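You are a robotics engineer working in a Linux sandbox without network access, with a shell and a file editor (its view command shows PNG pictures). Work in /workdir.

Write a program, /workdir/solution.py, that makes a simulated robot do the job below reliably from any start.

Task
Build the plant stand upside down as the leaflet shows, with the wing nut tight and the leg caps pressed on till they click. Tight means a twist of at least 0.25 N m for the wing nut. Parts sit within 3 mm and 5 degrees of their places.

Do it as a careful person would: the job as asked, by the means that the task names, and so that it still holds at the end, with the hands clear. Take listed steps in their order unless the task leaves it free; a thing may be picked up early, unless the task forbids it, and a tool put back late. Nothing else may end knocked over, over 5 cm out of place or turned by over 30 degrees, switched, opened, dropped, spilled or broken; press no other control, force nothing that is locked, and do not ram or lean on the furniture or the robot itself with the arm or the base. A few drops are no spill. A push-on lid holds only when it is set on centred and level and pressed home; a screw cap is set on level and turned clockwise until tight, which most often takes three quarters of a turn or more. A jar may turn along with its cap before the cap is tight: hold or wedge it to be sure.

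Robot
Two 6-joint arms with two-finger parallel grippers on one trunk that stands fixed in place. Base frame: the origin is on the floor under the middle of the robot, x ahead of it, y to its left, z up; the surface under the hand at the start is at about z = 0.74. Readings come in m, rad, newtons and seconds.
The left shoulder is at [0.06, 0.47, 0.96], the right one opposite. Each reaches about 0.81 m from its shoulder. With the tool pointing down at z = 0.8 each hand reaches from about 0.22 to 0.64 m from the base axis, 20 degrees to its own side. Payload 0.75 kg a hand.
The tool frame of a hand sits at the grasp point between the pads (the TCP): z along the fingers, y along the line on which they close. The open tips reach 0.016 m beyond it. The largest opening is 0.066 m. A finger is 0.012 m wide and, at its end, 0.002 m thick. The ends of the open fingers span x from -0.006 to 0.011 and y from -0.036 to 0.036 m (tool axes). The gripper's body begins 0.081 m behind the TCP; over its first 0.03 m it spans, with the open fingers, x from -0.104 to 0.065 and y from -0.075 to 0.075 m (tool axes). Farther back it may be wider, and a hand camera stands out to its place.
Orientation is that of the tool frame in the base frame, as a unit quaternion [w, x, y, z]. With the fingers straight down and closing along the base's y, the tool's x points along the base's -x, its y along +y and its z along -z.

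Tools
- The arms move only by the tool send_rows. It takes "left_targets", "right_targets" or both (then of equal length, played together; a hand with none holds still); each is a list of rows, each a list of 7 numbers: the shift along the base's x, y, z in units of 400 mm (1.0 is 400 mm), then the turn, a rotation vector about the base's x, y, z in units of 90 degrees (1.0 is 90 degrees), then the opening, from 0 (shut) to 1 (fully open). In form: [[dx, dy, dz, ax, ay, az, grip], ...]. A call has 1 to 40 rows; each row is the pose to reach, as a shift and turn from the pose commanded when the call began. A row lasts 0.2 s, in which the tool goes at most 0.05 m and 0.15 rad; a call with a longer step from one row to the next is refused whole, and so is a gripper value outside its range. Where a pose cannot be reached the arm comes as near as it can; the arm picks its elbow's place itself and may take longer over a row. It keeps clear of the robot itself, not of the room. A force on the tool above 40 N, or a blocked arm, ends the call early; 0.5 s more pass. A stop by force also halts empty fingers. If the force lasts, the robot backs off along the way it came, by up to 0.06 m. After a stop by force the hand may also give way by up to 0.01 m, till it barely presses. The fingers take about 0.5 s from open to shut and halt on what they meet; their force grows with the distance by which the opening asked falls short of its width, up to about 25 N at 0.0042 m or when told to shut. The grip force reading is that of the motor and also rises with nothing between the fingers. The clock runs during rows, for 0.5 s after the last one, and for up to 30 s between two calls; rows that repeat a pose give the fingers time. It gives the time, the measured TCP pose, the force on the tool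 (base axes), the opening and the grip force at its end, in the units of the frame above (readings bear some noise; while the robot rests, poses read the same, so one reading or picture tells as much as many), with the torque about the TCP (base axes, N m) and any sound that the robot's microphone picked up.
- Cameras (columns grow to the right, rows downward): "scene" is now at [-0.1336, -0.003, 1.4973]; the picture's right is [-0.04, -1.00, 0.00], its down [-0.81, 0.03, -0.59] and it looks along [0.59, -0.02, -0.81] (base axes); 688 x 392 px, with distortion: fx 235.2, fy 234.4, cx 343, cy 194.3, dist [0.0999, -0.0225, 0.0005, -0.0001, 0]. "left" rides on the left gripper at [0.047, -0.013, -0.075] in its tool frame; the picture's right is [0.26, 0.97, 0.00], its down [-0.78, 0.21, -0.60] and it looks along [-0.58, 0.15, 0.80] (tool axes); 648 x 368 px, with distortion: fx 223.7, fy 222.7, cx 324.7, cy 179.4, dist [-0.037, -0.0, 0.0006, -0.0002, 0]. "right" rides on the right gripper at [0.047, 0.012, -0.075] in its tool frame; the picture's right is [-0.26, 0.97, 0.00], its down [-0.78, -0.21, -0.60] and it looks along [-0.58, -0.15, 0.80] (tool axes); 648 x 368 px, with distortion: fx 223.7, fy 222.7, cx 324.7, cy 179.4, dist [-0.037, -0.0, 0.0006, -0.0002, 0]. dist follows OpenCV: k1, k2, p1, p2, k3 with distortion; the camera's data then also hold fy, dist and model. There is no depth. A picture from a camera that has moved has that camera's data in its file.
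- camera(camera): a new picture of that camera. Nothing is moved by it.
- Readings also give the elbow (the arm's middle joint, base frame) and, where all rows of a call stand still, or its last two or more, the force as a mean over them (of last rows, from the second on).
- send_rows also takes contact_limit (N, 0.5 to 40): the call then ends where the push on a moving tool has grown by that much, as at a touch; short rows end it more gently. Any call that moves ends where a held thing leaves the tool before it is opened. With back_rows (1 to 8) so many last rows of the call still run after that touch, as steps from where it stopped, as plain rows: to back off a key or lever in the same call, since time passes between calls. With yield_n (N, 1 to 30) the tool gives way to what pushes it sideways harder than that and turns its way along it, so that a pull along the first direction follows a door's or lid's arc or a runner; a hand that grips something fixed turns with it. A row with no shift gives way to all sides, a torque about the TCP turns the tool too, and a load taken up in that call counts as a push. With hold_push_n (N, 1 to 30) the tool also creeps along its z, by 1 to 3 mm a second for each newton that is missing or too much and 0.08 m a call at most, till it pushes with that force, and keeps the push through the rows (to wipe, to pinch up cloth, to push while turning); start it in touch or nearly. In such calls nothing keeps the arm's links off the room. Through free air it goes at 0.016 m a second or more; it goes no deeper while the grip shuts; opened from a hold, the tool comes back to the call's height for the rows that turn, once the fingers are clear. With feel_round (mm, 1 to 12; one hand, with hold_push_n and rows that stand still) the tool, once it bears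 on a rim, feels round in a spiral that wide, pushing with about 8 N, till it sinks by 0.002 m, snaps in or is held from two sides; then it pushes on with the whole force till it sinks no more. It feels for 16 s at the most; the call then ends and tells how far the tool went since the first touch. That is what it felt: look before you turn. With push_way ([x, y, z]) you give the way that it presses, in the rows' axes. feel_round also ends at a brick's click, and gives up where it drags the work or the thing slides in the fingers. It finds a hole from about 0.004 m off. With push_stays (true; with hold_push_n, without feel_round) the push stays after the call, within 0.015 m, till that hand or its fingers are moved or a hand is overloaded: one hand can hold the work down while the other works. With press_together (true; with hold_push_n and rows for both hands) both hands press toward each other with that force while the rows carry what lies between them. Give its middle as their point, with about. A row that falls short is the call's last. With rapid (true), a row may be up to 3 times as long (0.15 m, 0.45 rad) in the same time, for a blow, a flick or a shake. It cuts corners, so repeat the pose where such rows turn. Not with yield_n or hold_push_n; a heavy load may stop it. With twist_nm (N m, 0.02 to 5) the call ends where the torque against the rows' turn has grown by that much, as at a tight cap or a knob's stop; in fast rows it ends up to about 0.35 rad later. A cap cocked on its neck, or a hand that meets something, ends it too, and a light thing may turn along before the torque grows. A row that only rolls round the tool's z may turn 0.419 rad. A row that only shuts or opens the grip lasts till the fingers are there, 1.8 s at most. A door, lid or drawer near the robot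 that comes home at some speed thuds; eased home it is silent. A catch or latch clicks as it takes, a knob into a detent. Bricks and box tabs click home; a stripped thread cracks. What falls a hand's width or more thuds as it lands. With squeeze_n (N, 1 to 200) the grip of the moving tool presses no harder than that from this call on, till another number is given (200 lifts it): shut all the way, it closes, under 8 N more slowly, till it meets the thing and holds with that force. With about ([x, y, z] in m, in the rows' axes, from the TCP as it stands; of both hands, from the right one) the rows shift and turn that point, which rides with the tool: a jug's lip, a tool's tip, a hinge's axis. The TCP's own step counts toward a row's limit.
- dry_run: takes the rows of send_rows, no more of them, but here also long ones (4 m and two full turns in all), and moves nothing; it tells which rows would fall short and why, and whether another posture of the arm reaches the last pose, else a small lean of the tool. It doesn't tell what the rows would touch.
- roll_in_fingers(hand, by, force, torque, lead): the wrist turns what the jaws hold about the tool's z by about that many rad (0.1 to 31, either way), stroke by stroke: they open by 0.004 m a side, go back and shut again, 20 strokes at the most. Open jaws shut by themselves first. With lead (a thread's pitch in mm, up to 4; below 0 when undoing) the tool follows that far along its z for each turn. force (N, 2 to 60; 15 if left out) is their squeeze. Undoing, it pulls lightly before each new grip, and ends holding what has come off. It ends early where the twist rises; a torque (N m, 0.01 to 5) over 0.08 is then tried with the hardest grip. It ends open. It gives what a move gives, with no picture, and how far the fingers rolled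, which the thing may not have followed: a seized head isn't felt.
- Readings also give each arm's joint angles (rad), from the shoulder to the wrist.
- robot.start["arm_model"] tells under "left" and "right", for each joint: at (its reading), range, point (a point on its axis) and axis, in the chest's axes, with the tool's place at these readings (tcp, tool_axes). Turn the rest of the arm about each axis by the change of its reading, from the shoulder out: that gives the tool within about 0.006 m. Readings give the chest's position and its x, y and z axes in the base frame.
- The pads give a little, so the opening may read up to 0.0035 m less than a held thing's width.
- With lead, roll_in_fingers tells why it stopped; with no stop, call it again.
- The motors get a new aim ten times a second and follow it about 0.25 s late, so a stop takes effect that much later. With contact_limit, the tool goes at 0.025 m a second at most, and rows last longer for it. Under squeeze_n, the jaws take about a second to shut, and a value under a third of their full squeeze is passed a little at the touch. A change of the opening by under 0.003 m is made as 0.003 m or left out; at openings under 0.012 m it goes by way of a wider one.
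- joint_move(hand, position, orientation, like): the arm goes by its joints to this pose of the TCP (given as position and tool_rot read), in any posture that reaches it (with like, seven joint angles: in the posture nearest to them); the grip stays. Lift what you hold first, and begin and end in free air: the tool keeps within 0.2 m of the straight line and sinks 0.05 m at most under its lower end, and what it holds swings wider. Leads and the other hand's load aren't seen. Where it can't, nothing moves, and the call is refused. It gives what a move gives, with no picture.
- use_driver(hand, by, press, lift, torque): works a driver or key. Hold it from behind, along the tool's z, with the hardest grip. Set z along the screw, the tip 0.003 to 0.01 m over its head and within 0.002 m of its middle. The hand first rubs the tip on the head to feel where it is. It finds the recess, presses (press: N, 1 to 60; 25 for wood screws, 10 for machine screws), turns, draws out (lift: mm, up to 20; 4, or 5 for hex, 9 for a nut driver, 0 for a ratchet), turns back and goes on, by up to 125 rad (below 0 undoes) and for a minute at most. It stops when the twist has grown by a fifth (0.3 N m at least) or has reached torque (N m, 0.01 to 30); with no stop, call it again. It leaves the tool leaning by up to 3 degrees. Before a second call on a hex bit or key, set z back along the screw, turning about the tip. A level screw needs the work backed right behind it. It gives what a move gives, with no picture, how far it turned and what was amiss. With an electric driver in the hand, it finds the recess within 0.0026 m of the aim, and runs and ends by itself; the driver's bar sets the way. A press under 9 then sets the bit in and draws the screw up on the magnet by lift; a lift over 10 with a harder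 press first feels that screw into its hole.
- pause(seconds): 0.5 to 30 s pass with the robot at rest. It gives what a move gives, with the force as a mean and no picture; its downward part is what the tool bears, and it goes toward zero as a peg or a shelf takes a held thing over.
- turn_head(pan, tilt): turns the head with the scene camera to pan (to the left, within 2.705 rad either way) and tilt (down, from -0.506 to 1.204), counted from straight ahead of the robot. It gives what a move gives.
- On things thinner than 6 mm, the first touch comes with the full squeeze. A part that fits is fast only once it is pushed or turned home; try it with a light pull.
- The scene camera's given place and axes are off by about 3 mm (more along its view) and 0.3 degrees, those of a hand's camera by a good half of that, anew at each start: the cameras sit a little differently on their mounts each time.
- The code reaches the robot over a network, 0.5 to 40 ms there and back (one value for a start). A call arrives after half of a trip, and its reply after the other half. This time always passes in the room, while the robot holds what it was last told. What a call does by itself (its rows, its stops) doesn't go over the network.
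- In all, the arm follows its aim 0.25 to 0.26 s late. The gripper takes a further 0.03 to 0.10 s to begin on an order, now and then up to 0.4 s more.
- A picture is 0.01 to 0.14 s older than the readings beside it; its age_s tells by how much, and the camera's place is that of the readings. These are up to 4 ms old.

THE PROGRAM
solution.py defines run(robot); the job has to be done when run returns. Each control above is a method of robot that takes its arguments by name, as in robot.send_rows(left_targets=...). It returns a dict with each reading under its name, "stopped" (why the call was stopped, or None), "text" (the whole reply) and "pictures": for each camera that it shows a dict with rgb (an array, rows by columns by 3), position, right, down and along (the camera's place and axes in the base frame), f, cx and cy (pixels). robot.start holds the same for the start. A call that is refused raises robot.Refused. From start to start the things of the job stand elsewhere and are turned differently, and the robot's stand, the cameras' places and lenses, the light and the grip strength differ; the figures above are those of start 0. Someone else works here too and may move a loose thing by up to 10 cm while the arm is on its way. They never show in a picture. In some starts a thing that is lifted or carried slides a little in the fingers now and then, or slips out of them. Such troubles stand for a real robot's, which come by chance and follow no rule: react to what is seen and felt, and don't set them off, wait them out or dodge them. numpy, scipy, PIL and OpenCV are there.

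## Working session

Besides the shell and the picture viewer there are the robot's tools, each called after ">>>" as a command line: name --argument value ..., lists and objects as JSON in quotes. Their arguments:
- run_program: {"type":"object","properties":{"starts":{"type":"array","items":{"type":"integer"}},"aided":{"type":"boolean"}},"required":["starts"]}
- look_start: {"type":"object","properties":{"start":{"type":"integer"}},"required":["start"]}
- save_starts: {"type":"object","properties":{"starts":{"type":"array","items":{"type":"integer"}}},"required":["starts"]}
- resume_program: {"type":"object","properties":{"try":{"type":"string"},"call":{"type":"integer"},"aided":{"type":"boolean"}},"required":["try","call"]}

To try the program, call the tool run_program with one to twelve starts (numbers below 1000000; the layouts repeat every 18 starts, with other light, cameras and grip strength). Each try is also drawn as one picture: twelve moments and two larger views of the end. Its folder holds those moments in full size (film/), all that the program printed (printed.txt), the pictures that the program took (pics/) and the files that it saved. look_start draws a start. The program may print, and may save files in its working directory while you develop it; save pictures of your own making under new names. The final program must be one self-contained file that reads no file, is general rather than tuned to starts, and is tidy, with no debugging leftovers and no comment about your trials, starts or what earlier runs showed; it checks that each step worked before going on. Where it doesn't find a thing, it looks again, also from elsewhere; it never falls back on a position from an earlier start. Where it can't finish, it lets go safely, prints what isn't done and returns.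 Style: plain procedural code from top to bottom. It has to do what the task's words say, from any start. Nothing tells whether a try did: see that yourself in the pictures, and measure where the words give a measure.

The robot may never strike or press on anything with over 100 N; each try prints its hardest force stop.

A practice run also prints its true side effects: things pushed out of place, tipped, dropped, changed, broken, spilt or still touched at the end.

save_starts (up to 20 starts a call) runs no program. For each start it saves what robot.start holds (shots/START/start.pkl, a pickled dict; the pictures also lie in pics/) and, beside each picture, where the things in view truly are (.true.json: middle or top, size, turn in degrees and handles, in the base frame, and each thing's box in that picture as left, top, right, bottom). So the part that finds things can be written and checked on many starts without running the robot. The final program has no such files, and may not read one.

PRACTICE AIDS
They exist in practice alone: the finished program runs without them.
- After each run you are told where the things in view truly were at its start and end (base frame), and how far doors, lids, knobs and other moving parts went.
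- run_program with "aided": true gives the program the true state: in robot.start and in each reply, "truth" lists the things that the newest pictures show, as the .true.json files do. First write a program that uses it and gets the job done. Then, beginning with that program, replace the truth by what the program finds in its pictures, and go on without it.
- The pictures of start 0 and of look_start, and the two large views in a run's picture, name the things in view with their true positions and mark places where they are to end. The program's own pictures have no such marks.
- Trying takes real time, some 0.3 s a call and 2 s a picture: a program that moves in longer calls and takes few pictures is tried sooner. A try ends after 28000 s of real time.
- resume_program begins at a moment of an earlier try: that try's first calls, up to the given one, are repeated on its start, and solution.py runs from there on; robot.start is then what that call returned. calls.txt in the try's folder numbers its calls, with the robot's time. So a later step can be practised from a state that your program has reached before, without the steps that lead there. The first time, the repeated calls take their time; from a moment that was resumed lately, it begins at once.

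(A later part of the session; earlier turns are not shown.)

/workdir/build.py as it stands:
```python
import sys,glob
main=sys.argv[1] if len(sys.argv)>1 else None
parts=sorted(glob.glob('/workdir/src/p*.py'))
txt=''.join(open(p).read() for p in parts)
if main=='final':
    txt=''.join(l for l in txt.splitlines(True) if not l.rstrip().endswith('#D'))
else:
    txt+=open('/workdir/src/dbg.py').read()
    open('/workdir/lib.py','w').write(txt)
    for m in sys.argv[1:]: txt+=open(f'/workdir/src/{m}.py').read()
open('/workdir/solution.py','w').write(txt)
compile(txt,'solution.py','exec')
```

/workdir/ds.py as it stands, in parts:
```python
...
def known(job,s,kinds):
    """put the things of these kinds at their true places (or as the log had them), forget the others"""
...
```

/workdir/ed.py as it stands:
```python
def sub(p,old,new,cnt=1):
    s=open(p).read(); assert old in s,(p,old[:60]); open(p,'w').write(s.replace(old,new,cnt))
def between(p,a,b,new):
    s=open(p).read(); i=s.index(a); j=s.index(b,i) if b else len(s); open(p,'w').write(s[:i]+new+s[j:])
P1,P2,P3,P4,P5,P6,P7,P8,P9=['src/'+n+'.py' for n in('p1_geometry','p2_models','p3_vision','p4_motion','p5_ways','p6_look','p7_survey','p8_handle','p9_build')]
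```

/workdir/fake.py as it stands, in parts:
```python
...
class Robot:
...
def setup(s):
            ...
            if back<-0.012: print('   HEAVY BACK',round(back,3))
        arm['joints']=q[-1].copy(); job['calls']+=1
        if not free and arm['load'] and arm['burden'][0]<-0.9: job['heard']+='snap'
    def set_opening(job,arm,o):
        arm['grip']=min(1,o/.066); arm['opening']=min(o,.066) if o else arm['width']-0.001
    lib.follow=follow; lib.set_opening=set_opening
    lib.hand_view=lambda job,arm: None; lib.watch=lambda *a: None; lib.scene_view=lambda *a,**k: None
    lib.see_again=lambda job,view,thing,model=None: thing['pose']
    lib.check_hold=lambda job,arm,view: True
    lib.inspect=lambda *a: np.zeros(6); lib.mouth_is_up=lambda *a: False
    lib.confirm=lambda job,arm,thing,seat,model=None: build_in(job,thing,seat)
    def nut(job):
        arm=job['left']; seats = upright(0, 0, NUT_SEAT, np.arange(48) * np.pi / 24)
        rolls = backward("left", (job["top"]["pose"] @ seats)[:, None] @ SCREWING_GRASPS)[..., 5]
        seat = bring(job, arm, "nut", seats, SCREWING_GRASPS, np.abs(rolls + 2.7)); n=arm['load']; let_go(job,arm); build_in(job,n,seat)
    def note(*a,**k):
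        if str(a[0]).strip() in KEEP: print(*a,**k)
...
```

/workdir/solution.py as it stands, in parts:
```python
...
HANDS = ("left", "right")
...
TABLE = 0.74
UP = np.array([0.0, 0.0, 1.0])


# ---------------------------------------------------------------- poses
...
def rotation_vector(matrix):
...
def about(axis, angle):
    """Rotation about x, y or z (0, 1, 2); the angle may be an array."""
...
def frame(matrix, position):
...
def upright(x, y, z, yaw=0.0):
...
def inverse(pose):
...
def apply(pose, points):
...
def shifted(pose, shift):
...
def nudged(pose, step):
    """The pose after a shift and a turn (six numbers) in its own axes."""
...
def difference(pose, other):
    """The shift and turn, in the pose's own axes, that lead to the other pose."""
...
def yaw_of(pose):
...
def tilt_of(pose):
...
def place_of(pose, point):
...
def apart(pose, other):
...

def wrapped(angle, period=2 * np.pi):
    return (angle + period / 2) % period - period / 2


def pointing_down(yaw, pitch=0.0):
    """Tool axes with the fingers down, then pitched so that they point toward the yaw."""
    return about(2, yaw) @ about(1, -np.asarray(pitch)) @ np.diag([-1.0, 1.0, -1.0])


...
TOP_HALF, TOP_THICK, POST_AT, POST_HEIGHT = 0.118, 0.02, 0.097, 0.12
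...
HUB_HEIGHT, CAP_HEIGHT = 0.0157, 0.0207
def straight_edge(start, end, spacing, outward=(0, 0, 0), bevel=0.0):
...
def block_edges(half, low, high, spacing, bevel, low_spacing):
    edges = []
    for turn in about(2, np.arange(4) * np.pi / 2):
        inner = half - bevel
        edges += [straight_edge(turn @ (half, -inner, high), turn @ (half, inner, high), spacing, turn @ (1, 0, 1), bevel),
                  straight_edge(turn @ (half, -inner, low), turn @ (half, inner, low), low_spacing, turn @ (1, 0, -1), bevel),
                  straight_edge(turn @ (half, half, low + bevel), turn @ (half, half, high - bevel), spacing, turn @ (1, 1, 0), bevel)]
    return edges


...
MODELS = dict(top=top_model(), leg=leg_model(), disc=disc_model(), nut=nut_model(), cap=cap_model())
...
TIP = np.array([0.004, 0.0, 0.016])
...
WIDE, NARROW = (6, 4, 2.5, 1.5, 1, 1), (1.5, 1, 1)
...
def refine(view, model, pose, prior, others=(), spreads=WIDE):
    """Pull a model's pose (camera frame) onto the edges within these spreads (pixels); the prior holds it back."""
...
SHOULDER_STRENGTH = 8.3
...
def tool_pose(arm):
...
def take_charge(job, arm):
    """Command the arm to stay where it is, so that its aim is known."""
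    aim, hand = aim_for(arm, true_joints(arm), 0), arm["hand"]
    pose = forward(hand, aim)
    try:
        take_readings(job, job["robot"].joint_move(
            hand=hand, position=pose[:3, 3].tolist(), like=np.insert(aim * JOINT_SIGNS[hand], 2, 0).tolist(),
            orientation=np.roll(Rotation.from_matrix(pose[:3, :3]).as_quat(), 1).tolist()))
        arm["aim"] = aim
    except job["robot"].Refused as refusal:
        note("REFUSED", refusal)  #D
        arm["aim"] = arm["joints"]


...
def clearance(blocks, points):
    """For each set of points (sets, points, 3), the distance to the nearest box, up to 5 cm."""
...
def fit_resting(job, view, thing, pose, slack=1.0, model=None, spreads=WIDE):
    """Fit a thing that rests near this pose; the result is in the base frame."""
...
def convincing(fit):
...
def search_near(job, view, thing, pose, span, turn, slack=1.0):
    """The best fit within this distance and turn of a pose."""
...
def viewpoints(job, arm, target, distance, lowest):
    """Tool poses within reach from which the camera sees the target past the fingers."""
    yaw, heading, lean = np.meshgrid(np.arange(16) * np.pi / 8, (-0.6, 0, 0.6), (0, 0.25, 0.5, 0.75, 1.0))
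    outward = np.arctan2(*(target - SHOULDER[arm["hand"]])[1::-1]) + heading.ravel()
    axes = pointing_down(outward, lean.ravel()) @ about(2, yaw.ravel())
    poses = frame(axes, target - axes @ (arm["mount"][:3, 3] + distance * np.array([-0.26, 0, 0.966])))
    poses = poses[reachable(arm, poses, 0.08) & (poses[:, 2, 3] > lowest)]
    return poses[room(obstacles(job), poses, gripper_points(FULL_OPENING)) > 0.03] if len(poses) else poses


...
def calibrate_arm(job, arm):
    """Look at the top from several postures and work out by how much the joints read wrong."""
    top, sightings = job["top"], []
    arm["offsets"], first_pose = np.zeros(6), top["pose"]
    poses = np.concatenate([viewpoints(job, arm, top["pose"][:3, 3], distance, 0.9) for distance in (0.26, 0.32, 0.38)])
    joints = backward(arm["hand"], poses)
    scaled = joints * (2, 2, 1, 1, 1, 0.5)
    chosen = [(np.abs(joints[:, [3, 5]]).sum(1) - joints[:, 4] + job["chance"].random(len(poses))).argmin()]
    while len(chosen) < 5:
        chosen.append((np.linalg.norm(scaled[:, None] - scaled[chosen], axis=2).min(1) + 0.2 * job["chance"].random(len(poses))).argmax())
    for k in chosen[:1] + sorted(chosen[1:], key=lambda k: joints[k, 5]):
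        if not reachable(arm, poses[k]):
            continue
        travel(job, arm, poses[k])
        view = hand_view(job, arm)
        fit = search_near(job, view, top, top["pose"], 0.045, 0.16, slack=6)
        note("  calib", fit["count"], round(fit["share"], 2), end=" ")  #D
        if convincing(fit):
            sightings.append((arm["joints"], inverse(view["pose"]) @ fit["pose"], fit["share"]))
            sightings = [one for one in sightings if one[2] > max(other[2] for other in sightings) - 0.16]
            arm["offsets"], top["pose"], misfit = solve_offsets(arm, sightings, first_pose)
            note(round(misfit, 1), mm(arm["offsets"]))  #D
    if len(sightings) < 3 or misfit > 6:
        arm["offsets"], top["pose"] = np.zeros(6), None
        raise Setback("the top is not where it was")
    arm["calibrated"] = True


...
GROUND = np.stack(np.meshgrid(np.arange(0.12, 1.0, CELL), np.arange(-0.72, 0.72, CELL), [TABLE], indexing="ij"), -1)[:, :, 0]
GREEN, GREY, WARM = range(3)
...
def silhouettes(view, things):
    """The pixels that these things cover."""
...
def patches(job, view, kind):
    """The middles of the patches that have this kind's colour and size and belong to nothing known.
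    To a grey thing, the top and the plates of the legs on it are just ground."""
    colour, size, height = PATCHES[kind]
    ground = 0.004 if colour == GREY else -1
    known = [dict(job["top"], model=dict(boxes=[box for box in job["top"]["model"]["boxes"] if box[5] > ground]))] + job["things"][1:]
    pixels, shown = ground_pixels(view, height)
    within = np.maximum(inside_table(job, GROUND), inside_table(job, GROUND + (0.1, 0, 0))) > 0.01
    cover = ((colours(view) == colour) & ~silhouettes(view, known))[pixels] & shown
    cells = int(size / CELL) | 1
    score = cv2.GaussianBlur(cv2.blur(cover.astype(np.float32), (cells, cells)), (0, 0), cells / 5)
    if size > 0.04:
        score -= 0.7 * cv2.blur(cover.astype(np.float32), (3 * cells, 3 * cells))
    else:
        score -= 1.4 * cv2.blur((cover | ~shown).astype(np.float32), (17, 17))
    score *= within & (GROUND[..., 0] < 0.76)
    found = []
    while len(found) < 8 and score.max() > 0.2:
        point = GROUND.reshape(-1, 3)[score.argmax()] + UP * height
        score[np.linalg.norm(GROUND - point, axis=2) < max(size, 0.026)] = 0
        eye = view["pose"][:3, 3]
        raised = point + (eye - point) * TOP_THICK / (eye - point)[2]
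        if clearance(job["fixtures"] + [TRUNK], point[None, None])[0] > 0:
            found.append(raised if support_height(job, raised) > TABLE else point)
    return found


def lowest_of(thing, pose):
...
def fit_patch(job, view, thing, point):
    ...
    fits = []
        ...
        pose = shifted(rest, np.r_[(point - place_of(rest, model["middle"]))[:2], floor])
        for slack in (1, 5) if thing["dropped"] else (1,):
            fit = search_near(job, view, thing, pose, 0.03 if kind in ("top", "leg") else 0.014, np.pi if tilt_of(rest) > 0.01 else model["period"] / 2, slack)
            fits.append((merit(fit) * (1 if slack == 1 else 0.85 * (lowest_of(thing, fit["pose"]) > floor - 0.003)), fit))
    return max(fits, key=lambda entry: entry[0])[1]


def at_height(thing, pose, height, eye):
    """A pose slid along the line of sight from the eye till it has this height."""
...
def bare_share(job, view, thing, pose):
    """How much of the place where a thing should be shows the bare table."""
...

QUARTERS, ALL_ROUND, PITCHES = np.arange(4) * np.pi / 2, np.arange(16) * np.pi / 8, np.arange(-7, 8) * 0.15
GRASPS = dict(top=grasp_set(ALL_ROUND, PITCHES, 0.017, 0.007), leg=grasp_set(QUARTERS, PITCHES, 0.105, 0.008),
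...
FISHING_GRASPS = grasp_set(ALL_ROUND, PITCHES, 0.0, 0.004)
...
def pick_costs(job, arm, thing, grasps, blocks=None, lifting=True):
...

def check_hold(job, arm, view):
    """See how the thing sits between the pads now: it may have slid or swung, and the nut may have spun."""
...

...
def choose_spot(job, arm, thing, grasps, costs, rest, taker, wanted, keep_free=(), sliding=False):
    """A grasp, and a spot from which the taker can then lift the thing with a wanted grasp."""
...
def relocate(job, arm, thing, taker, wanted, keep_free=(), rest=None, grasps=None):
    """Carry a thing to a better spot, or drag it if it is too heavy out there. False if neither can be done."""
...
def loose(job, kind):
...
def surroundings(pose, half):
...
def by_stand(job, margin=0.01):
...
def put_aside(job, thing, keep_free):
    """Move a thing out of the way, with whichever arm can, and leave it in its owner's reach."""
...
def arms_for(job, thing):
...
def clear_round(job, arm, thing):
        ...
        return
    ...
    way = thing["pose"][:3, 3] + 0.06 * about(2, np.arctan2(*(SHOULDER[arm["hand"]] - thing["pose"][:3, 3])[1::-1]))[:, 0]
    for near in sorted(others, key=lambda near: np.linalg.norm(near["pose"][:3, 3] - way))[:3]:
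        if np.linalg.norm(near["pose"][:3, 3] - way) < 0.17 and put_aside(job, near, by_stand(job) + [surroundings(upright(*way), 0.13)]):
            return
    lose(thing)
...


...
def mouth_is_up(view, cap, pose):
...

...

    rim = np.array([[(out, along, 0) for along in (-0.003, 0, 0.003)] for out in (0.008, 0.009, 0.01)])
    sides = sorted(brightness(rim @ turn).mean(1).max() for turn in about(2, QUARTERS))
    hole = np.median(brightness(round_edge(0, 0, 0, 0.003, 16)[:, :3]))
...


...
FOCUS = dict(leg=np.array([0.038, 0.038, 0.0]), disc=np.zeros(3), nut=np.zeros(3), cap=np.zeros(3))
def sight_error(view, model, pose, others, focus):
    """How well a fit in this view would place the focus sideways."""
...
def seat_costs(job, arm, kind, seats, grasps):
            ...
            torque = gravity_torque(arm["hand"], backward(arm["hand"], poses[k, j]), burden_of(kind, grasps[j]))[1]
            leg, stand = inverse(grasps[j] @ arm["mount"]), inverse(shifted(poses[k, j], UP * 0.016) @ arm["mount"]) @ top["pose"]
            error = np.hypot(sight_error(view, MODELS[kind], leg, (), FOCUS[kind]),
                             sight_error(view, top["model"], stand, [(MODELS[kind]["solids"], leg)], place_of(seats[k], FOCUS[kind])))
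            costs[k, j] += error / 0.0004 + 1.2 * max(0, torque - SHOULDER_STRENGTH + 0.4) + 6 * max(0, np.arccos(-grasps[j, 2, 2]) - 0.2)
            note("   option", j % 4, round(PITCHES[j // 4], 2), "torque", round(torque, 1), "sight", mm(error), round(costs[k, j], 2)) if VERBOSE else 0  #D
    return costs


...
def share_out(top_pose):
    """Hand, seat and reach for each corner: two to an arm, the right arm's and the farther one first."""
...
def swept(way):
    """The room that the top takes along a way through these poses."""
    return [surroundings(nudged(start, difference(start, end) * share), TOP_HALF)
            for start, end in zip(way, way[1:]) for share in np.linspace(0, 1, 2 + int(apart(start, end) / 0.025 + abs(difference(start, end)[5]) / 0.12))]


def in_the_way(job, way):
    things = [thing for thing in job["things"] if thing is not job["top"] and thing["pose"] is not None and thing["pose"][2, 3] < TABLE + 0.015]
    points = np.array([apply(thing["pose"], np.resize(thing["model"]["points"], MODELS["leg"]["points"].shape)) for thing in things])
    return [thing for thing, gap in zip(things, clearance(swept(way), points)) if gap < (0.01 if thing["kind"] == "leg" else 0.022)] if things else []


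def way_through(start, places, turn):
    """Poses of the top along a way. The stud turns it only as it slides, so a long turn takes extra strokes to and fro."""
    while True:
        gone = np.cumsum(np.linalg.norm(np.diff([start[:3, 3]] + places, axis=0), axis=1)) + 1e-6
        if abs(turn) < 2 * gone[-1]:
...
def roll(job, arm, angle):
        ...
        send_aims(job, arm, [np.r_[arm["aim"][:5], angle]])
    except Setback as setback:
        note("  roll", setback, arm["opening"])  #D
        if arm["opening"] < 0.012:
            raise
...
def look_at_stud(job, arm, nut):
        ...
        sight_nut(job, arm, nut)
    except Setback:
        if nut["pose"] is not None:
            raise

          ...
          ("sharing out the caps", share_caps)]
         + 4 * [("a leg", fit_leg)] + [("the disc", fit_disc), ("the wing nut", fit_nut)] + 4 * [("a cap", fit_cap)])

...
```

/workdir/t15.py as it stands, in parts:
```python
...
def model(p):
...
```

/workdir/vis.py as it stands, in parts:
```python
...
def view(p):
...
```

```bash
cd /workdir && export OMP_NUM_THREADS=1; (timeout 570 python fake2.py 60 95 > v/f0.txt 2>&1 & timeout 570 python fake2.py 95 130 > v/f1.txt 2>&1; wait); cat v/f0.txt v/f1.txt | grep -c " ok "; cat v/f0.txt v/f1.txt | grep -v " ok " | cut -c1-220; python build.py final; awk 'length>132{print FILENAME":"FNR": "$0}' src/p*.py | grep -v '#D$' | cut -c1-200; python build.py xrun
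```

```text
61
73 FAILED gathering the parts: the leg cannot be reached ['gather_parts', 'clear_round'] 7 s 44  
src/p2_models.py:37:                   straight_edge(turn @ (half, half, low + bevel), turn @ (half, half, high - bevel), spacing, turn @ (1, 1, 0), bevel)]
src/p2_models.py:95:         edges += [straight_edge(turn @ (half, -0.007, POST_HEIGHT), turn @ (half, 0.007, POST_HEIGHT), 0.0028, turn @ (1, 0, 1), 0.001),
src/p2_models.py:96:                   straight_edge(turn @ (half, half, 0.001 if k == 2 else 0.02), turn @ (half, half, 0.118), spacing, turn @ (1, 1, 0), 0.001)]
src/p2_models.py:129:     wing = [(0.0112, 0.001), (0.0213, 0.0112), (0.0255, 0.0165), (0.0238, 0.023), (0.0205, 0.0246), (0.0143, 0.0235), (0.008, 0.012)]
src/p2_models.py:140:     mouth = [straight_edge(turn @ (0.0085, -0.0085, 0), turn @ (0.0085, 0.0085, 0), 0.002) for turn in about(2, np.arange(4) * np.pi / 2)]
src/p3_vision.py:159:         maps = [blur * cv2.GaussianBlur((strength * np.cos(angle - k * np.pi / 8) ** 8).astype(np.float32), (0, 0), blur) for k in range(8)]
src/p4_motion.py:139:     errors = np.c_[place_of(goal, focus) - place_of(poses, focus), rotation_vector(goal[:3, :3] @ np.swapaxes(poses[:, :3, :3], 1, 2))]
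src/p5_ways.py:135:         if gone[k] > gone[done] + 0.11 and gone[k] < gone[-1] - 0.04 and arm["burden"][0] < 0.3 and among_legs(job, arm, kept[k:k + 7]):
src/p6_look.py:55:         view["brightened"] = dict({key: view[key] for key in ("pose", "focal", "centre", "dist", "blind")}, image=image, grain=grain)
src/p6_look.py:78:     return max((fit_resting(job, view, thing, trial, slack, spreads=spreads) for trial in trials for spreads in (WIDE, WIDE[2:])), key=merit)
src/p6_look.py:118:         chosen.append((np.linalg.norm(scaled[:, None] - scaled[chosen], axis=2).min(1) + 0.2 * job["chance"].random(len(poses))).argmax())
src/p7_survey.py:9: PATCHES = dict(top=(WARM, 0.16, 0.02), leg=(WARM, 0.06, 0.003), disc=(GREY, 0.06, 0.003), cap=(GREY, 0.02, 0.01), nut=(GREY, 0.02, 0.008))
src/p7_survey.py:42:     """The outline of the green table top, which the things on it may cut into pieces. Its front edge is straight; what juts out there is floor."""
src/p7_survey.py:63:     other = cv2.morphologyEx(white | (within & (colour != GREEN) & (GROUND[..., 0] > 0.74)), cv2.MORPH_OPEN, np.ones((13, 7), np.uint8))
src/p7_survey.py:71:             job["fixtures"].append(([(front + 0.018 * k, 1.1, left, right, TABLE, TABLE + 0.068 * (k + 1)) for k in range(4)], np.eye(4)))
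src/p7_survey.py:85:     known = [dict(job["top"], model=dict(boxes=[box for box in job["top"]["model"]["boxes"] if box[5] > ground]))] + job["things"][1:]
src/p7_survey.py:119:             fit = search_near(job, view, thing, pose, 0.03 if kind in ("top", "leg") else 0.014, np.pi if tilt_of(rest) > 0.01 else model["period"] / 2, slack)
src/p7_survey.py:164:     if kind == "top" and (fit["share"] < 0.7 or (thing["seen before"] and np.linalg.norm(pose[:3, 3] - thing["last place"]) > 0.15)):
src/p7_survey.py:175:     """Look in one picture for the things of these kinds whose places are not known. Gives the small patches that it cannot make out."""
src/p7_survey.py:186:                 points = [other for other in patches(job, view, kind) if any(np.linalg.norm(other - left) < 0.03 for left in points)]
src/p7_survey.py:243:             target = places[((np.linalg.norm(places[:, None] - places, axis=2) < spread / 5 + 0.02) @ worth * np.sqrt(unseen)).argmax()]
src/p7_survey.py:267:         fit = max([fit] + [fit_resting(job, view, thing, at_height(thing, pose, pose[2, 3] - less, eye), 2) for less in (0.003, 0.007)], key=merit)
src/p7_survey.py:286:     if not convincing(fit) and not (thing["kind"] == "cap" and fit["share"] > 0.5 and bare_share(job, view, thing, fit["pose"]) < 0.1):
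src/p7_survey.py:296:     radius, height = dict(top=(0.1, 0), leg=(0.024, 0.003), disc=(0.028, 0.003), cap=(0.005, CAP_HEIGHT), nut=(0.002, 0.008))[thing["kind"]]
src/p7_survey.py:303:     """Notice if someone has moved a loose thing, and touch up the poses of legs that are near. Small things are judged from near by only."""
src/p8_handle.py:109:         spun = [shifted(hold, (x, 0, 0)) @ upright(0, 0, 0, turn) for x in (-0.002, 0, 0.002) for turn in np.linspace(-0.75, 0.75, 13)]
src/p8_handle.py:261:     total += (5 * np.linalg.norm(places - place_of(thing["pose"], middle), axis=1) + 6 * np.maximum(0, np.abs(stretch - 0.38) - 0.07))[:, None]
src/p8_handle.py:284:     plan = choose_spot(job, arm, thing, grasps, pick_costs(job, arm, thing, grasps, lifting=len(wanted) > 0), rest, taker, wanted, keep_free)
src/p8_handle.py:346:     return any(relocate(job, arm, thing, arm, grasps[FISHING_GRASPS[:, 2, 2] < -0.999], keep_free, rest, grasps) for arm in arms_for(job, thing))
src/p8_handle.py:356:         if np.linalg.norm(near["pose"][:3, 3] - way) < 0.17 and put_aside(job, near, by_stand(job) + [surroundings(upright(*way), 0.13)]):
src/p8_handle.py:367:     return upright(*place_of(pose, thing["model"]["middle"])[:2], max(TABLE, lowest_of(thing, pose)), np.arctan2(pose[1, 0], pose[0, 0]))
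src/p8_handle.py:445:         fallen = [thing for kind in kinds for thing in loose(job, kind) if tilt_of(thing["pose"]) > 1 or (kind == "cap" and thing["dropped"])]
src/p9_build.py:32:                              sight_error(view, top["model"], stand, [(MODELS[kind]["solids"], leg)], place_of(seats[k], FOCUS[kind])))
src/p9_build.py:33:             costs[k, j] += error / 0.0004 + 1.2 * max(0, torque - SHOULDER_STRENGTH + 0.4) + 6 * max(0, np.arccos(-grasps[j, 2, 2]) - 0.2)
src/p9_build.py:187:             for start, end in zip(way, way[1:]) for share in np.linspace(0, 1, 2 + int(apart(start, end) / 0.025 + abs(difference(start, end)[5]) / 0.12))]
src/p9_build.py:191:     things = [thing for thing in job["things"] if thing is not job["top"] and thing["pose"] is not None and thing["pose"][2, 3] < TABLE + 0.015]
src/p9_build.py:192:     points = np.array([apply(thing["pose"], np.resize(thing["model"]["points"], MODELS["leg"]["points"].shape)) for thing in things])
src/p9_build.py:193:     return [thing for thing, gap in zip(things, clearance(swept(way), points)) if gap < (0.01 if thing["kind"] == "leg" else 0.022)] if things else []
src/p9_build.py:212:     sites = [upright(x, y, start[2, 3], yaw_of(start) + turn) for x in np.arange(0.35, 0.52, 0.01) for y in np.arange(-0.08, 0.15, 0.01) for turn in turns]
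src/p9_build.py:213:     costs = np.array([site_cost(job, site, 0.012) + 0.05 * apart(site, start) + 0.02 * abs(difference(site, start)[5]) for site in sites])
src/p9_build.py:248:                  + sum(hand_costs(job[hand], obstacles(job, [top]), pose @ GRASPS["top"], WIDTH["top"]) for pose in way[1:]) for hand in HANDS]
src/p9_build.py:301:     return next((job[hand], seat) for hand, seat, _ in share_out(job["top"]["pose"]) if all(apart(seat, other) > 0.01 for other in done))
src/p9_build.py:368:         fit = max((refine(view, nut["model"], back @ stand @ upright(0, 0, height + more, yaw_of(inverse(stand) @ trial)), prior, others)
src/p9_build.py:441:     goal = cap["pose"] @ upright(0, 0, CAP_HEIGHT) @ frame(inverse(cap["pose"])[:3, :3] @ tool_pose(arm)[:3, :3], np.zeros(3)) @ frame(np.eye(3), -TIP)
src/p9_build.py:557:     job = dict(robot=robot, things=things, top=things[0], built=[], table=None, fixtures=[], heard="", chance=np.random.default_rng(0))
```

```bash
cd /workdir && python - <<'E'
from ed import *
between(P1,"def wrapped","def pointing_down","")
sub(P2,'''        edges += [straight_edge(turn @ (half, -inner, high)''','''        edges += [straight_edge(turn @ (half, -inner, high)''')
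sub(P2,'''                  straight_edge(turn @ (half, half, low + bevel), turn @ (half, half, high - bevel), spacing, turn @ (1, 1, 0), bevel)]''',
'''                  straight_edge(turn @ (half, half, low + bevel), turn @ (half, half, high - bevel),
                                spacing, turn @ (1, 1, 0), bevel)]''')
sub(P2,'''turn @ (half, 0.007, POST_HEIGHT), 0.0028, turn @ (1, 0, 1), 0.001),''','''turn @ (half, 0.007, POST_HEIGHT),
                                0.0028, turn @ (1, 0, 1), 0.001),''')
sub(P2,'''turn @ (half, half, 0.118), spacing, turn @ (1, 1, 0), 0.001)]''','''turn @ (half, half, 0.118),
                                spacing, turn @ (1, 1, 0), 0.001)]''')
sub(P2,'''(0.0238, 0.023), (0.0205, 0.0246),''','''(0.0238, 0.023),
            (0.0205, 0.0246),''')
sub(P2,'''turn @ (0.0085, 0.0085, 0), 0.002) for turn in about(2, np.arange(4) * np.pi / 2)]''','''turn @ (0.0085, 0.0085, 0), 0.002) for turn in about(2, QUARTERS)]''')
s=open(P2).read().replace("about(2, np.arange(4) * np.pi / 2)","about(2, QUARTERS)"); open(P2,'w').write(s)
sub(P1,'''UP = np.array([0.0, 0.0, 1.0])
''','''UP = np.array([0.0, 0.0, 1.0])
QUARTERS, ALL_ROUND = np.arange(4) * np.pi / 2, np.arange(16) * np.pi / 8
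''')
sub(P8,"QUARTERS, ALL_ROUND, PITCHES = np.arange(4) * np.pi / 2, np.arange(16) * np.pi / 8, np.arange(-7, 8) * 0.15","PITCHES = np.arange(-7, 8) * 0.15")
sub(P6,"np.meshgrid(np.arange(16) * np.pi / 8,","np.meshgrid(ALL_ROUND,")
sub(P3,'''        maps = [blur * cv2.GaussianBlur((strength * np.cos(angle - k * np.pi / 8) ** 8).astype(np.float32), (0, 0), blur) for k in range(8)]
''','''        maps = [(strength * np.cos(angle - k * np.pi / 8) ** 8).astype(np.float32) for k in range(8)]
        maps = [blur * cv2.GaussianBlur(layer, (0, 0), blur) for layer in maps]
''')
sub(P4,'''    errors = np.c_[place_of(goal, focus) - place_of(poses, focus), rotation_vector(goal[:3, :3] @ np.swapaxes(poses[:, :3, :3], 1, 2))]
''','''    turns = rotation_vector(goal[:3, :3] @ np.swapaxes(poses[:, :3, :3], 1, 2))
    errors = np.c_[place_of(goal, focus) - place_of(poses, focus), turns]
''')
sub(P4,'''    except job["robot"].Refused as refusal:
        note("REFUSED", refusal)  #D
''','''    except job["robot"].Refused:
        note("REFUSED")  #D
''')
sub(P5,'''        if gone[k] > gone[done] + 0.11 and gone[k] < gone[-1] - 0.04 and arm''','''        if gone[done] + 0.11 < gone[k] < gone[-1] - 0.04 and arm''')
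sub(P6,'''        view["brightened"] = dict({key: view[key] for key in ("pose", "focal", "centre", "dist", "blind")}, image=image, grain=grain)
''','''        camera = {key: view[key] for key in ("pose", "focal", "centre", "dist", "blind")}
        view["brightened"] = dict(camera, image=image, grain=grain)
''')
sub(P6,'''    return max((fit_resting(job, view, thing, trial, slack, spreads=spreads) for trial in trials for spreads in (WIDE, WIDE[2:])), key=merit)
''','''    fits = [fit_resting(job, view, thing, trial, slack, spreads=spreads) for trial in trials for spreads in (WIDE, WIDE[2:])]
    return max(fits, key=merit)
''')
sub(P6,'''        chosen.append((np.linalg.norm(scaled[:, None] - scaled[chosen], axis=2).min(1) + 0.2 * job["chance"].random(len(poses))).argmax())
''','''        novelty = np.linalg.norm(scaled[:, None] - scaled[chosen], axis=2).min(1)
        chosen.append((novelty + 0.2 * job["chance"].random(len(poses))).argmax())
''')
sub(P6,'top["pose"], misfit = solve_offsets','top["pose"], worst = solve_offsets'); sub(P6,"note(round(misfit, 1)","note(round(worst, 1)"); sub(P6,"or misfit > 6","or worst > 6")
sub(P7,'''disc=(GREY, 0.06, 0.003), cap=''','''disc=(GREY, 0.06, 0.003),
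               cap=''')
sub(P7,'''cut into pieces. Its front edge''','''cut into pieces.
    Its front edge''')
sub(P7,'''    other = cv2.morphologyEx(white | (within & (colour != GREEN) & (GROUND[..., 0] > 0.74)), cv2.MORPH_OPEN, np.ones((13, 7), np.uint8))
''','''    at_back = within & (colour != GREEN) & (GROUND[..., 0] > 0.74)
    other = cv2.morphologyEx(white | at_back, cv2.MORPH_OPEN, np.ones((13, 7), np.uint8))
''')
sub(P7,'''            job["fixtures"].append(([(front + 0.018 * k, 1.1, left, right, TABLE, TABLE + 0.068 * (k + 1)) for k in range(4)], np.eye(4)))
''','''            steps = [(front + 0.018 * k, 1.1, left, right, TABLE, TABLE + 0.068 * (k + 1)) for k in range(4)]
            job["fixtures"].append((steps, np.eye(4)))
''')
sub(P7,'''    known = [dict(job["top"], model=dict(boxes=[box for box in job["top"]["model"]["boxes"] if box[5] > ground]))] + job["things"][1:]
''','''    stand = dict(job["top"], model=dict(boxes=[box for box in job["top"]["model"]["boxes"] if box[5] > ground]))
''')
sub(P7,'''~silhouettes(view, known))''','''~silhouettes(view, [stand] + job["things"][1:]))''')
sub(P7,'''        for slack in (1, 5) if thing["dropped"] else (1,):
            fit = search_near(job, view, thing, pose, 0.03 if kind in ("top", "leg") else 0.014, np.pi if tilt_of(rest) > 0.01 else model["period"] / 2, slack)
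''','''        span, turn = 0.03 if kind in ("top", "leg") else 0.014, np.pi if tilt_of(rest) > 0.01 else model["period"] / 2
        for slack in (1, 5) if thing["dropped"] else (1,):
            fit = search_near(job, view, thing, pose, span, turn, slack)
''')
sub(P7,'''    if kind == "top" and (fit["share"] < 0.7 or (thing["seen before"] and np.linalg.norm(pose[:3, 3] - thing["last place"]) > 0.15)):
''','''    far_off = thing["seen before"] and np.linalg.norm(pose[:3, 3] - thing["last place"]) > 0.15
    if kind == "top" and (fit["share"] < 0.7 or far_off):
''')
sub(P7,'''whose places are not known. Gives the small''','''whose places are not known.
    Gives the small''')
sub(P7,'''                points = [other for other in patches(job, view, kind) if any(np.linalg.norm(other - left) < 0.03 for left in points)]
''','''                points = [new for new in patches(job, view, kind) if any(np.linalg.norm(new - old) < 0.03 for old in points)]
''')
sub(P7,'''            target = places[((np.linalg.norm(places[:, None] - places, axis=2) < spread / 5 + 0.02) @ worth * np.sqrt(unseen)).argmax()]
''','''            close = np.linalg.norm(places[:, None] - places, axis=2) < spread / 5 + 0.02
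            target = places[(close @ worth * np.sqrt(unseen)).argmax()]
''')
sub(P7,'''        fit = max([fit] + [fit_resting(job, view, thing, at_height(thing, pose, pose[2, 3] - less, eye), 2) for less in (0.003, 0.007)], key=merit)
''','''        lower = [at_height(thing, pose, pose[2, 3] - less, eye) for less in (0.003, 0.007)]
        fit = max([fit] + [fit_resting(job, view, thing, trial, 2) for trial in lower], key=merit)
''')
sub(P7,'''    if not convincing(fit) and not (thing["kind"] == "cap" and fit["share"] > 0.5 and bare_share(job, view, thing, fit["pose"]) < 0.1):
''','''    dim_cap = thing["kind"] == "cap" and fit["share"] > 0.5 and bare_share(job, view, thing, fit["pose"]) < 0.1
    if not convincing(fit) and not dim_cap:
''')
sub(P7,'''    radius, height = dict(top=(0.1, 0), leg=(0.024, 0.003), disc=(0.028, 0.003), cap=(0.005, CAP_HEIGHT), nut=(0.002, 0.008))[thing["kind"]]
''','''    rings = dict(top=(0.1, 0), leg=(0.024, 0.003), disc=(0.028, 0.003), cap=(0.005, CAP_HEIGHT), nut=(0.002, 0.008))
    radius, height = rings[thing["kind"]]
''')
sub(P7,'''legs that are near. Small things''','''legs that are near.
    Small things''')
sub(P8,'''for x in (-0.002, 0, 0.002) for turn in np.linspace(-0.75, 0.75, 13)]''','''
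                for x in (-0.002, 0, 0.002) for turn in np.linspace(-0.75, 0.75, 13)]''')
sub(P8,'''upright(0, 0, 0, turn) 
''','''upright(0, 0, 0, turn)
''')
sub(P8,'''    total += (5 * np.linalg.norm(places - place_of(thing["pose"], middle), axis=1) + 6 * np.maximum(0, np.abs(stretch - 0.38) - 0.07))[:, None]
''','''    distance = np.linalg.norm(places - place_of(thing["pose"], middle), axis=1)
    total += (5 * distance + 6 * np.maximum(0, np.abs(stretch - 0.38) - 0.07))[:, None]
''')
sub(P8,'''    plan = choose_spot(job, arm, thing, grasps, pick_costs(job, arm, thing, grasps, lifting=len(wanted) > 0), rest, taker, wanted, keep_free)
''','''    costs = pick_costs(job, arm, thing, grasps, lifting=len(wanted) > 0)
    plan = choose_spot(job, arm, thing, grasps, costs, rest, taker, wanted, keep_free)
''')
sub(P8,'''    return any(relocate(job, arm, thing, arm, grasps[FISHING_GRASPS[:, 2, 2] < -0.999], keep_free, rest, grasps) for arm in arms_for(job, thing))
''','''    from_above = grasps[FISHING_GRASPS[:, 2, 2] < -0.999]
    return any(relocate(job, arm, thing, arm, from_above, keep_free, rest, grasps) for arm in arms_for(job, thing))
''')
sub(P8,'''    for near in sorted(others, key=lambda near: np.linalg.norm(near["pose"][:3, 3] - way))[:3]:
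        if np.linalg.norm(near["pose"][:3, 3] - way) < 0.17 and put_aside(job, near, by_stand(job) + [surroundings(upright(*way), 0.13)]):
''','''    keep_free = by_stand(job) + [surroundings(upright(*way), 0.13)]
    for near in sorted(others, key=lambda near: np.linalg.norm(near["pose"][:3, 3] - way))[:3]:
        if np.linalg.norm(near["pose"][:3, 3] - way) < 0.17 and put_aside(job, near, keep_free):
''')
sub(P8,'''    return upright(*place_of(pose, thing["model"]["middle"])[:2], max(TABLE, lowest_of(thing, pose)), np.arctan2(pose[1, 0], pose[0, 0]))
''','''    x, y, _ = place_of(pose, thing["model"]["middle"])
    return upright(x, y, max(TABLE, lowest_of(thing, pose)), np.arctan2(pose[1, 0], pose[0, 0]))
''')
sub(P8,'''for thing in loose(job, kind) if tilt_of(thing["pose"]) > 1 or''','''for thing in loose(job, kind)
                  if tilt_of(thing["pose"]) > 1 or''')
for P in (P8,P9):
    s=open(P).read().replace("check_hold(job, arm,","check_hold(arm,"); open(P,'w').write(s)
sub(P9,'''            leg, stand = inverse(grasps[j] @ arm["mount"]), inverse(shifted(poses[k, j], UP * 0.016) @ arm["mount"]) @ top["pose"]
            error = np.hypot(sight_error(view, MODELS[kind], leg, (), FOCUS[kind]),
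                             sight_error(view, top["model"], stand, [(MODELS[kind]["solids"], leg)], place_of(seats[k], FOCUS[kind])))
            costs[k, j] += error / 0.0004 + 1.2 * max(0, torque - SHOULDER_STRENGTH + 0.4) + 6 * max(0, np.arccos(-grasps[j, 2, 2]) - 0.2)
''','''            leg, focus = inverse(grasps[j] @ arm["mount"]), place_of(seats[k], FOCUS[kind])
            stand = inverse(shifted(poses[k, j], UP * 0.016) @ arm["mount"]) @ top["pose"]
            error = np.hypot(sight_error(view, MODELS[kind], leg, (), FOCUS[kind]),
                             sight_error(view, top["model"], stand, [(MODELS[kind]["solids"], leg)], focus))
            lean = np.arccos(-grasps[j, 2, 2])
            costs[k, j] += error / 0.0004 + 1.2 * max(0, torque - SHOULDER_STRENGTH + 0.4) + 6 * max(0, lean - 0.2)
''')
sub(P9,'''    return [surroundings(nudged(start, difference(start, end) * share), TOP_HALF)
            for start, end in zip(way, way[1:]) for share in np.linspace(0, 1, 2 + int(apart(start, end) / 0.025 + abs(difference(start, end)[5]) / 0.12))]
''','''    blocks = []
    for start, end in zip(way, way[1:]):
        step = difference(start, end)
        count = 2 + int(apart(start, end) / 0.025 + abs(step[5]) / 0.12)
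        blocks += [surroundings(nudged(start, step * share), TOP_HALF) for share in np.linspace(0, 1, count)]
    return blocks
''')
between(P9,"def in_the_way","def way_through",'''def in_the_way(job, way):
    things = [thing for thing in job["things"][1:] if thing["pose"] is not None and thing["pose"][2, 3] < TABLE + 0.015]
    if not things:
        return []
    points = [apply(thing["pose"], np.resize(thing["model"]["points"], MODELS["leg"]["points"].shape)) for thing in things]
    gaps = clearance(swept(way), np.array(points))
    return [thing for thing, gap in zip(things, gaps) if gap < (0.01 if thing["kind"] == "leg" else 0.022)]


''')
sub(P9,'''yaw_of(start) + turn) for x in np.arange(0.35''','''yaw_of(start) + turn)
             for x in np.arange(0.35''')
sub(P9,'''0.02 * abs(difference(site, start)[5]) for site in sites])''','''0.02 * abs(difference(site, start)[5])
                      for site in sites])''')
sub(P9,'''WIDTH["top"]) for pose in way[1:]) for hand in HANDS]''','''WIDTH["top"]) for pose in way[1:])
                 for hand in HANDS]''')
sub(P9,'''share_out(job["top"]["pose"]) if all(apart(seat''','''share_out(job["top"]["pose"])
                if all(apart(seat''')
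sub(P9,'''        fit = max((refine(view, nut["model"], back @ stand @ upright(0, 0, height + more, yaw_of(inverse(stand) @ trial)), prior, others)
                   for trial in trials for more in (0.001, -0.002)), key=merit)
''','''        trials = [upright(0, 0, height + more, yaw_of(inverse(stand) @ trial)) for trial in trials for more in (0.001, -0.002)]
        fit = max((refine(view, nut["model"], back @ stand @ trial, prior, others) for trial in trials), key=merit)
''')
sub(P9,'''    goal = cap["pose"] @ upright(0, 0, CAP_HEIGHT) @ frame(inverse(cap["pose"])[:3, :3] @ tool_pose(arm)[:3, :3], np.zeros(3)) @ frame(np.eye(3), -TIP)
''','''    axes = tool_pose(arm)[:3, :3]
    goal = frame(axes, place_of(cap["pose"], UP * CAP_HEIGHT) - axes @ TIP)
''')
sub(P9,'''fixtures=[], heard="", chance=''','''fixtures=[], heard="",
               chance=''')
sub(P9,'''    except Setback as setback:
        note("  roll", setback, arm["opening"])  #D
''','''    except Setback:
        note("  roll stopped", arm["opening"])  #D
''')
sub(P9,'''        except Setback as setback:
            trouble = setback
''','''        except (Setback, job["robot"].Refused) as setback:
            trouble = setback
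''')
sub(P9,'''         + 4 * [("a leg", fit_leg)] + [("the disc", fit_disc), ("the wing nut", fit_nut)] + 4 * [("a cap", fit_cap)])''',
'''         + [("leg %d" % number, fit_leg) for number in (1, 2, 3, 4)] + [("the disc", fit_disc), ("the wing nut", fit_nut)]
         + [("cap %d" % number, fit_cap) for number in (1, 2, 3, 4)])''')
E
sed -i 's/lib.check_hold=lambda job,arm,view/lib.check_hold=lambda arm,view/' fake.py
python build.py final; awk 'length>132{print FNR": "$0}' solution.py | cut -c1-200; grep -n " $" solution.py | head; grep -n -i "note(\|VERBOSE\|calls\|debug\|trial[s]* \(run\|show\)\|start [0-9]" solution.py | head; python build.py xrun
export OMP_NUM_THREADS=1; (python fake2.py 0 6 > v/f0.txt 2>&1 & python v/s5.py 030_start150 > v/f1.txt 2>&1; wait); cat v/f0.txt v/f1.txt | cut -c1-200
```

```text
0 ok 28 s 252 tight 
1 ok 15 s 244  
2 ok 31 s 263 tight 
3 ok 26 s 241 tight 
4 ok 12 s 251  
5 ok 17 s 243  
030_start150
  37 [('cap', [0.221, 0.022])] doubts [[0.22, 0.02]]
  40 [('cap', [0.458, -0.193]), ('cap', [0.404, -0.433]), ('cap', [0.268, -0.37])] doubts [[0.41, -0.44], [0.46, -0.19], [0.27, -0.38]]
  43 [] doubts 
  47 [('disc', [0.251, 0.493])] doubts 
  49 [('nut', [0.4, 0.371])] doubts 
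 missing []
```

```bash
cd /workdir && ls && wc -l src/*.py && cat build.py
```

```text
X.pkl
a1.py
a2.py
a3.py
a4.py
a5.py
a6.py
a7.py
build.py
c1.py
c2.py
c3.py
c4.py
d1.pkl
d2.pkl
ds.py
e1.py
e2.py
e29.py
e3.py
e4.py
e5.py
e6.py
ed.py
exp_common.py
fake.py
fake2.py
fing.pkl
kin.py
lay.py
lib.py
models.py
mont.py
off.py
old
pics
plan.py
plot.py
rep.py
runs
shots
solution.py
src
start0
sv.py
t1.py
t10.py
t11.py
t12.py
t13.py
t14.py
t15.py
t16.py
t17.py
t18.py
t19.py
t2.py
t20.py
t21.py
t22.py
t23.py
t3.py
t4.py
t5.py
t6.py
t6b.py
t7.py
t8.py
t9.py
v
vis.py
    44 src/dbg.py
   155 src/p1_geometry.py
   214 src/p2_models.py
   189 src/p3_vision.py
   173 src/p4_motion.py
   151 src/p5_ways.py
   139 src/p6_look.py
   333 src/p7_survey.py
   492 src/p8_handle.py
   602 src/p9_build.py
    26 src/xbody.py
    37 src/xdrop.py
    29 src/xlook.py
     3 src/xplan.py
     8 src/xrun.py
  2595 total
import sys,glob
main=sys.argv[1] if len(sys.argv)>1 else None
parts=sorted(glob.glob('/workdir/src/p*.py'))
txt=''.join(open(p).read() for p in parts)
if main=='final':
    txt=''.join(l for l in txt.splitlines(True) if not l.rstrip().endswith('#D'))
else:
    txt+=open('/workdir/src/dbg.py').read()
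    open('/workdir/lib.py','w').write(txt)
    for m in sys.argv[1:]: txt+=open(f'/workdir/src/{m}.py').read()
open('/workdir/solution.py','w').write(txt)
compile(txt,'solution.py','exec')
```

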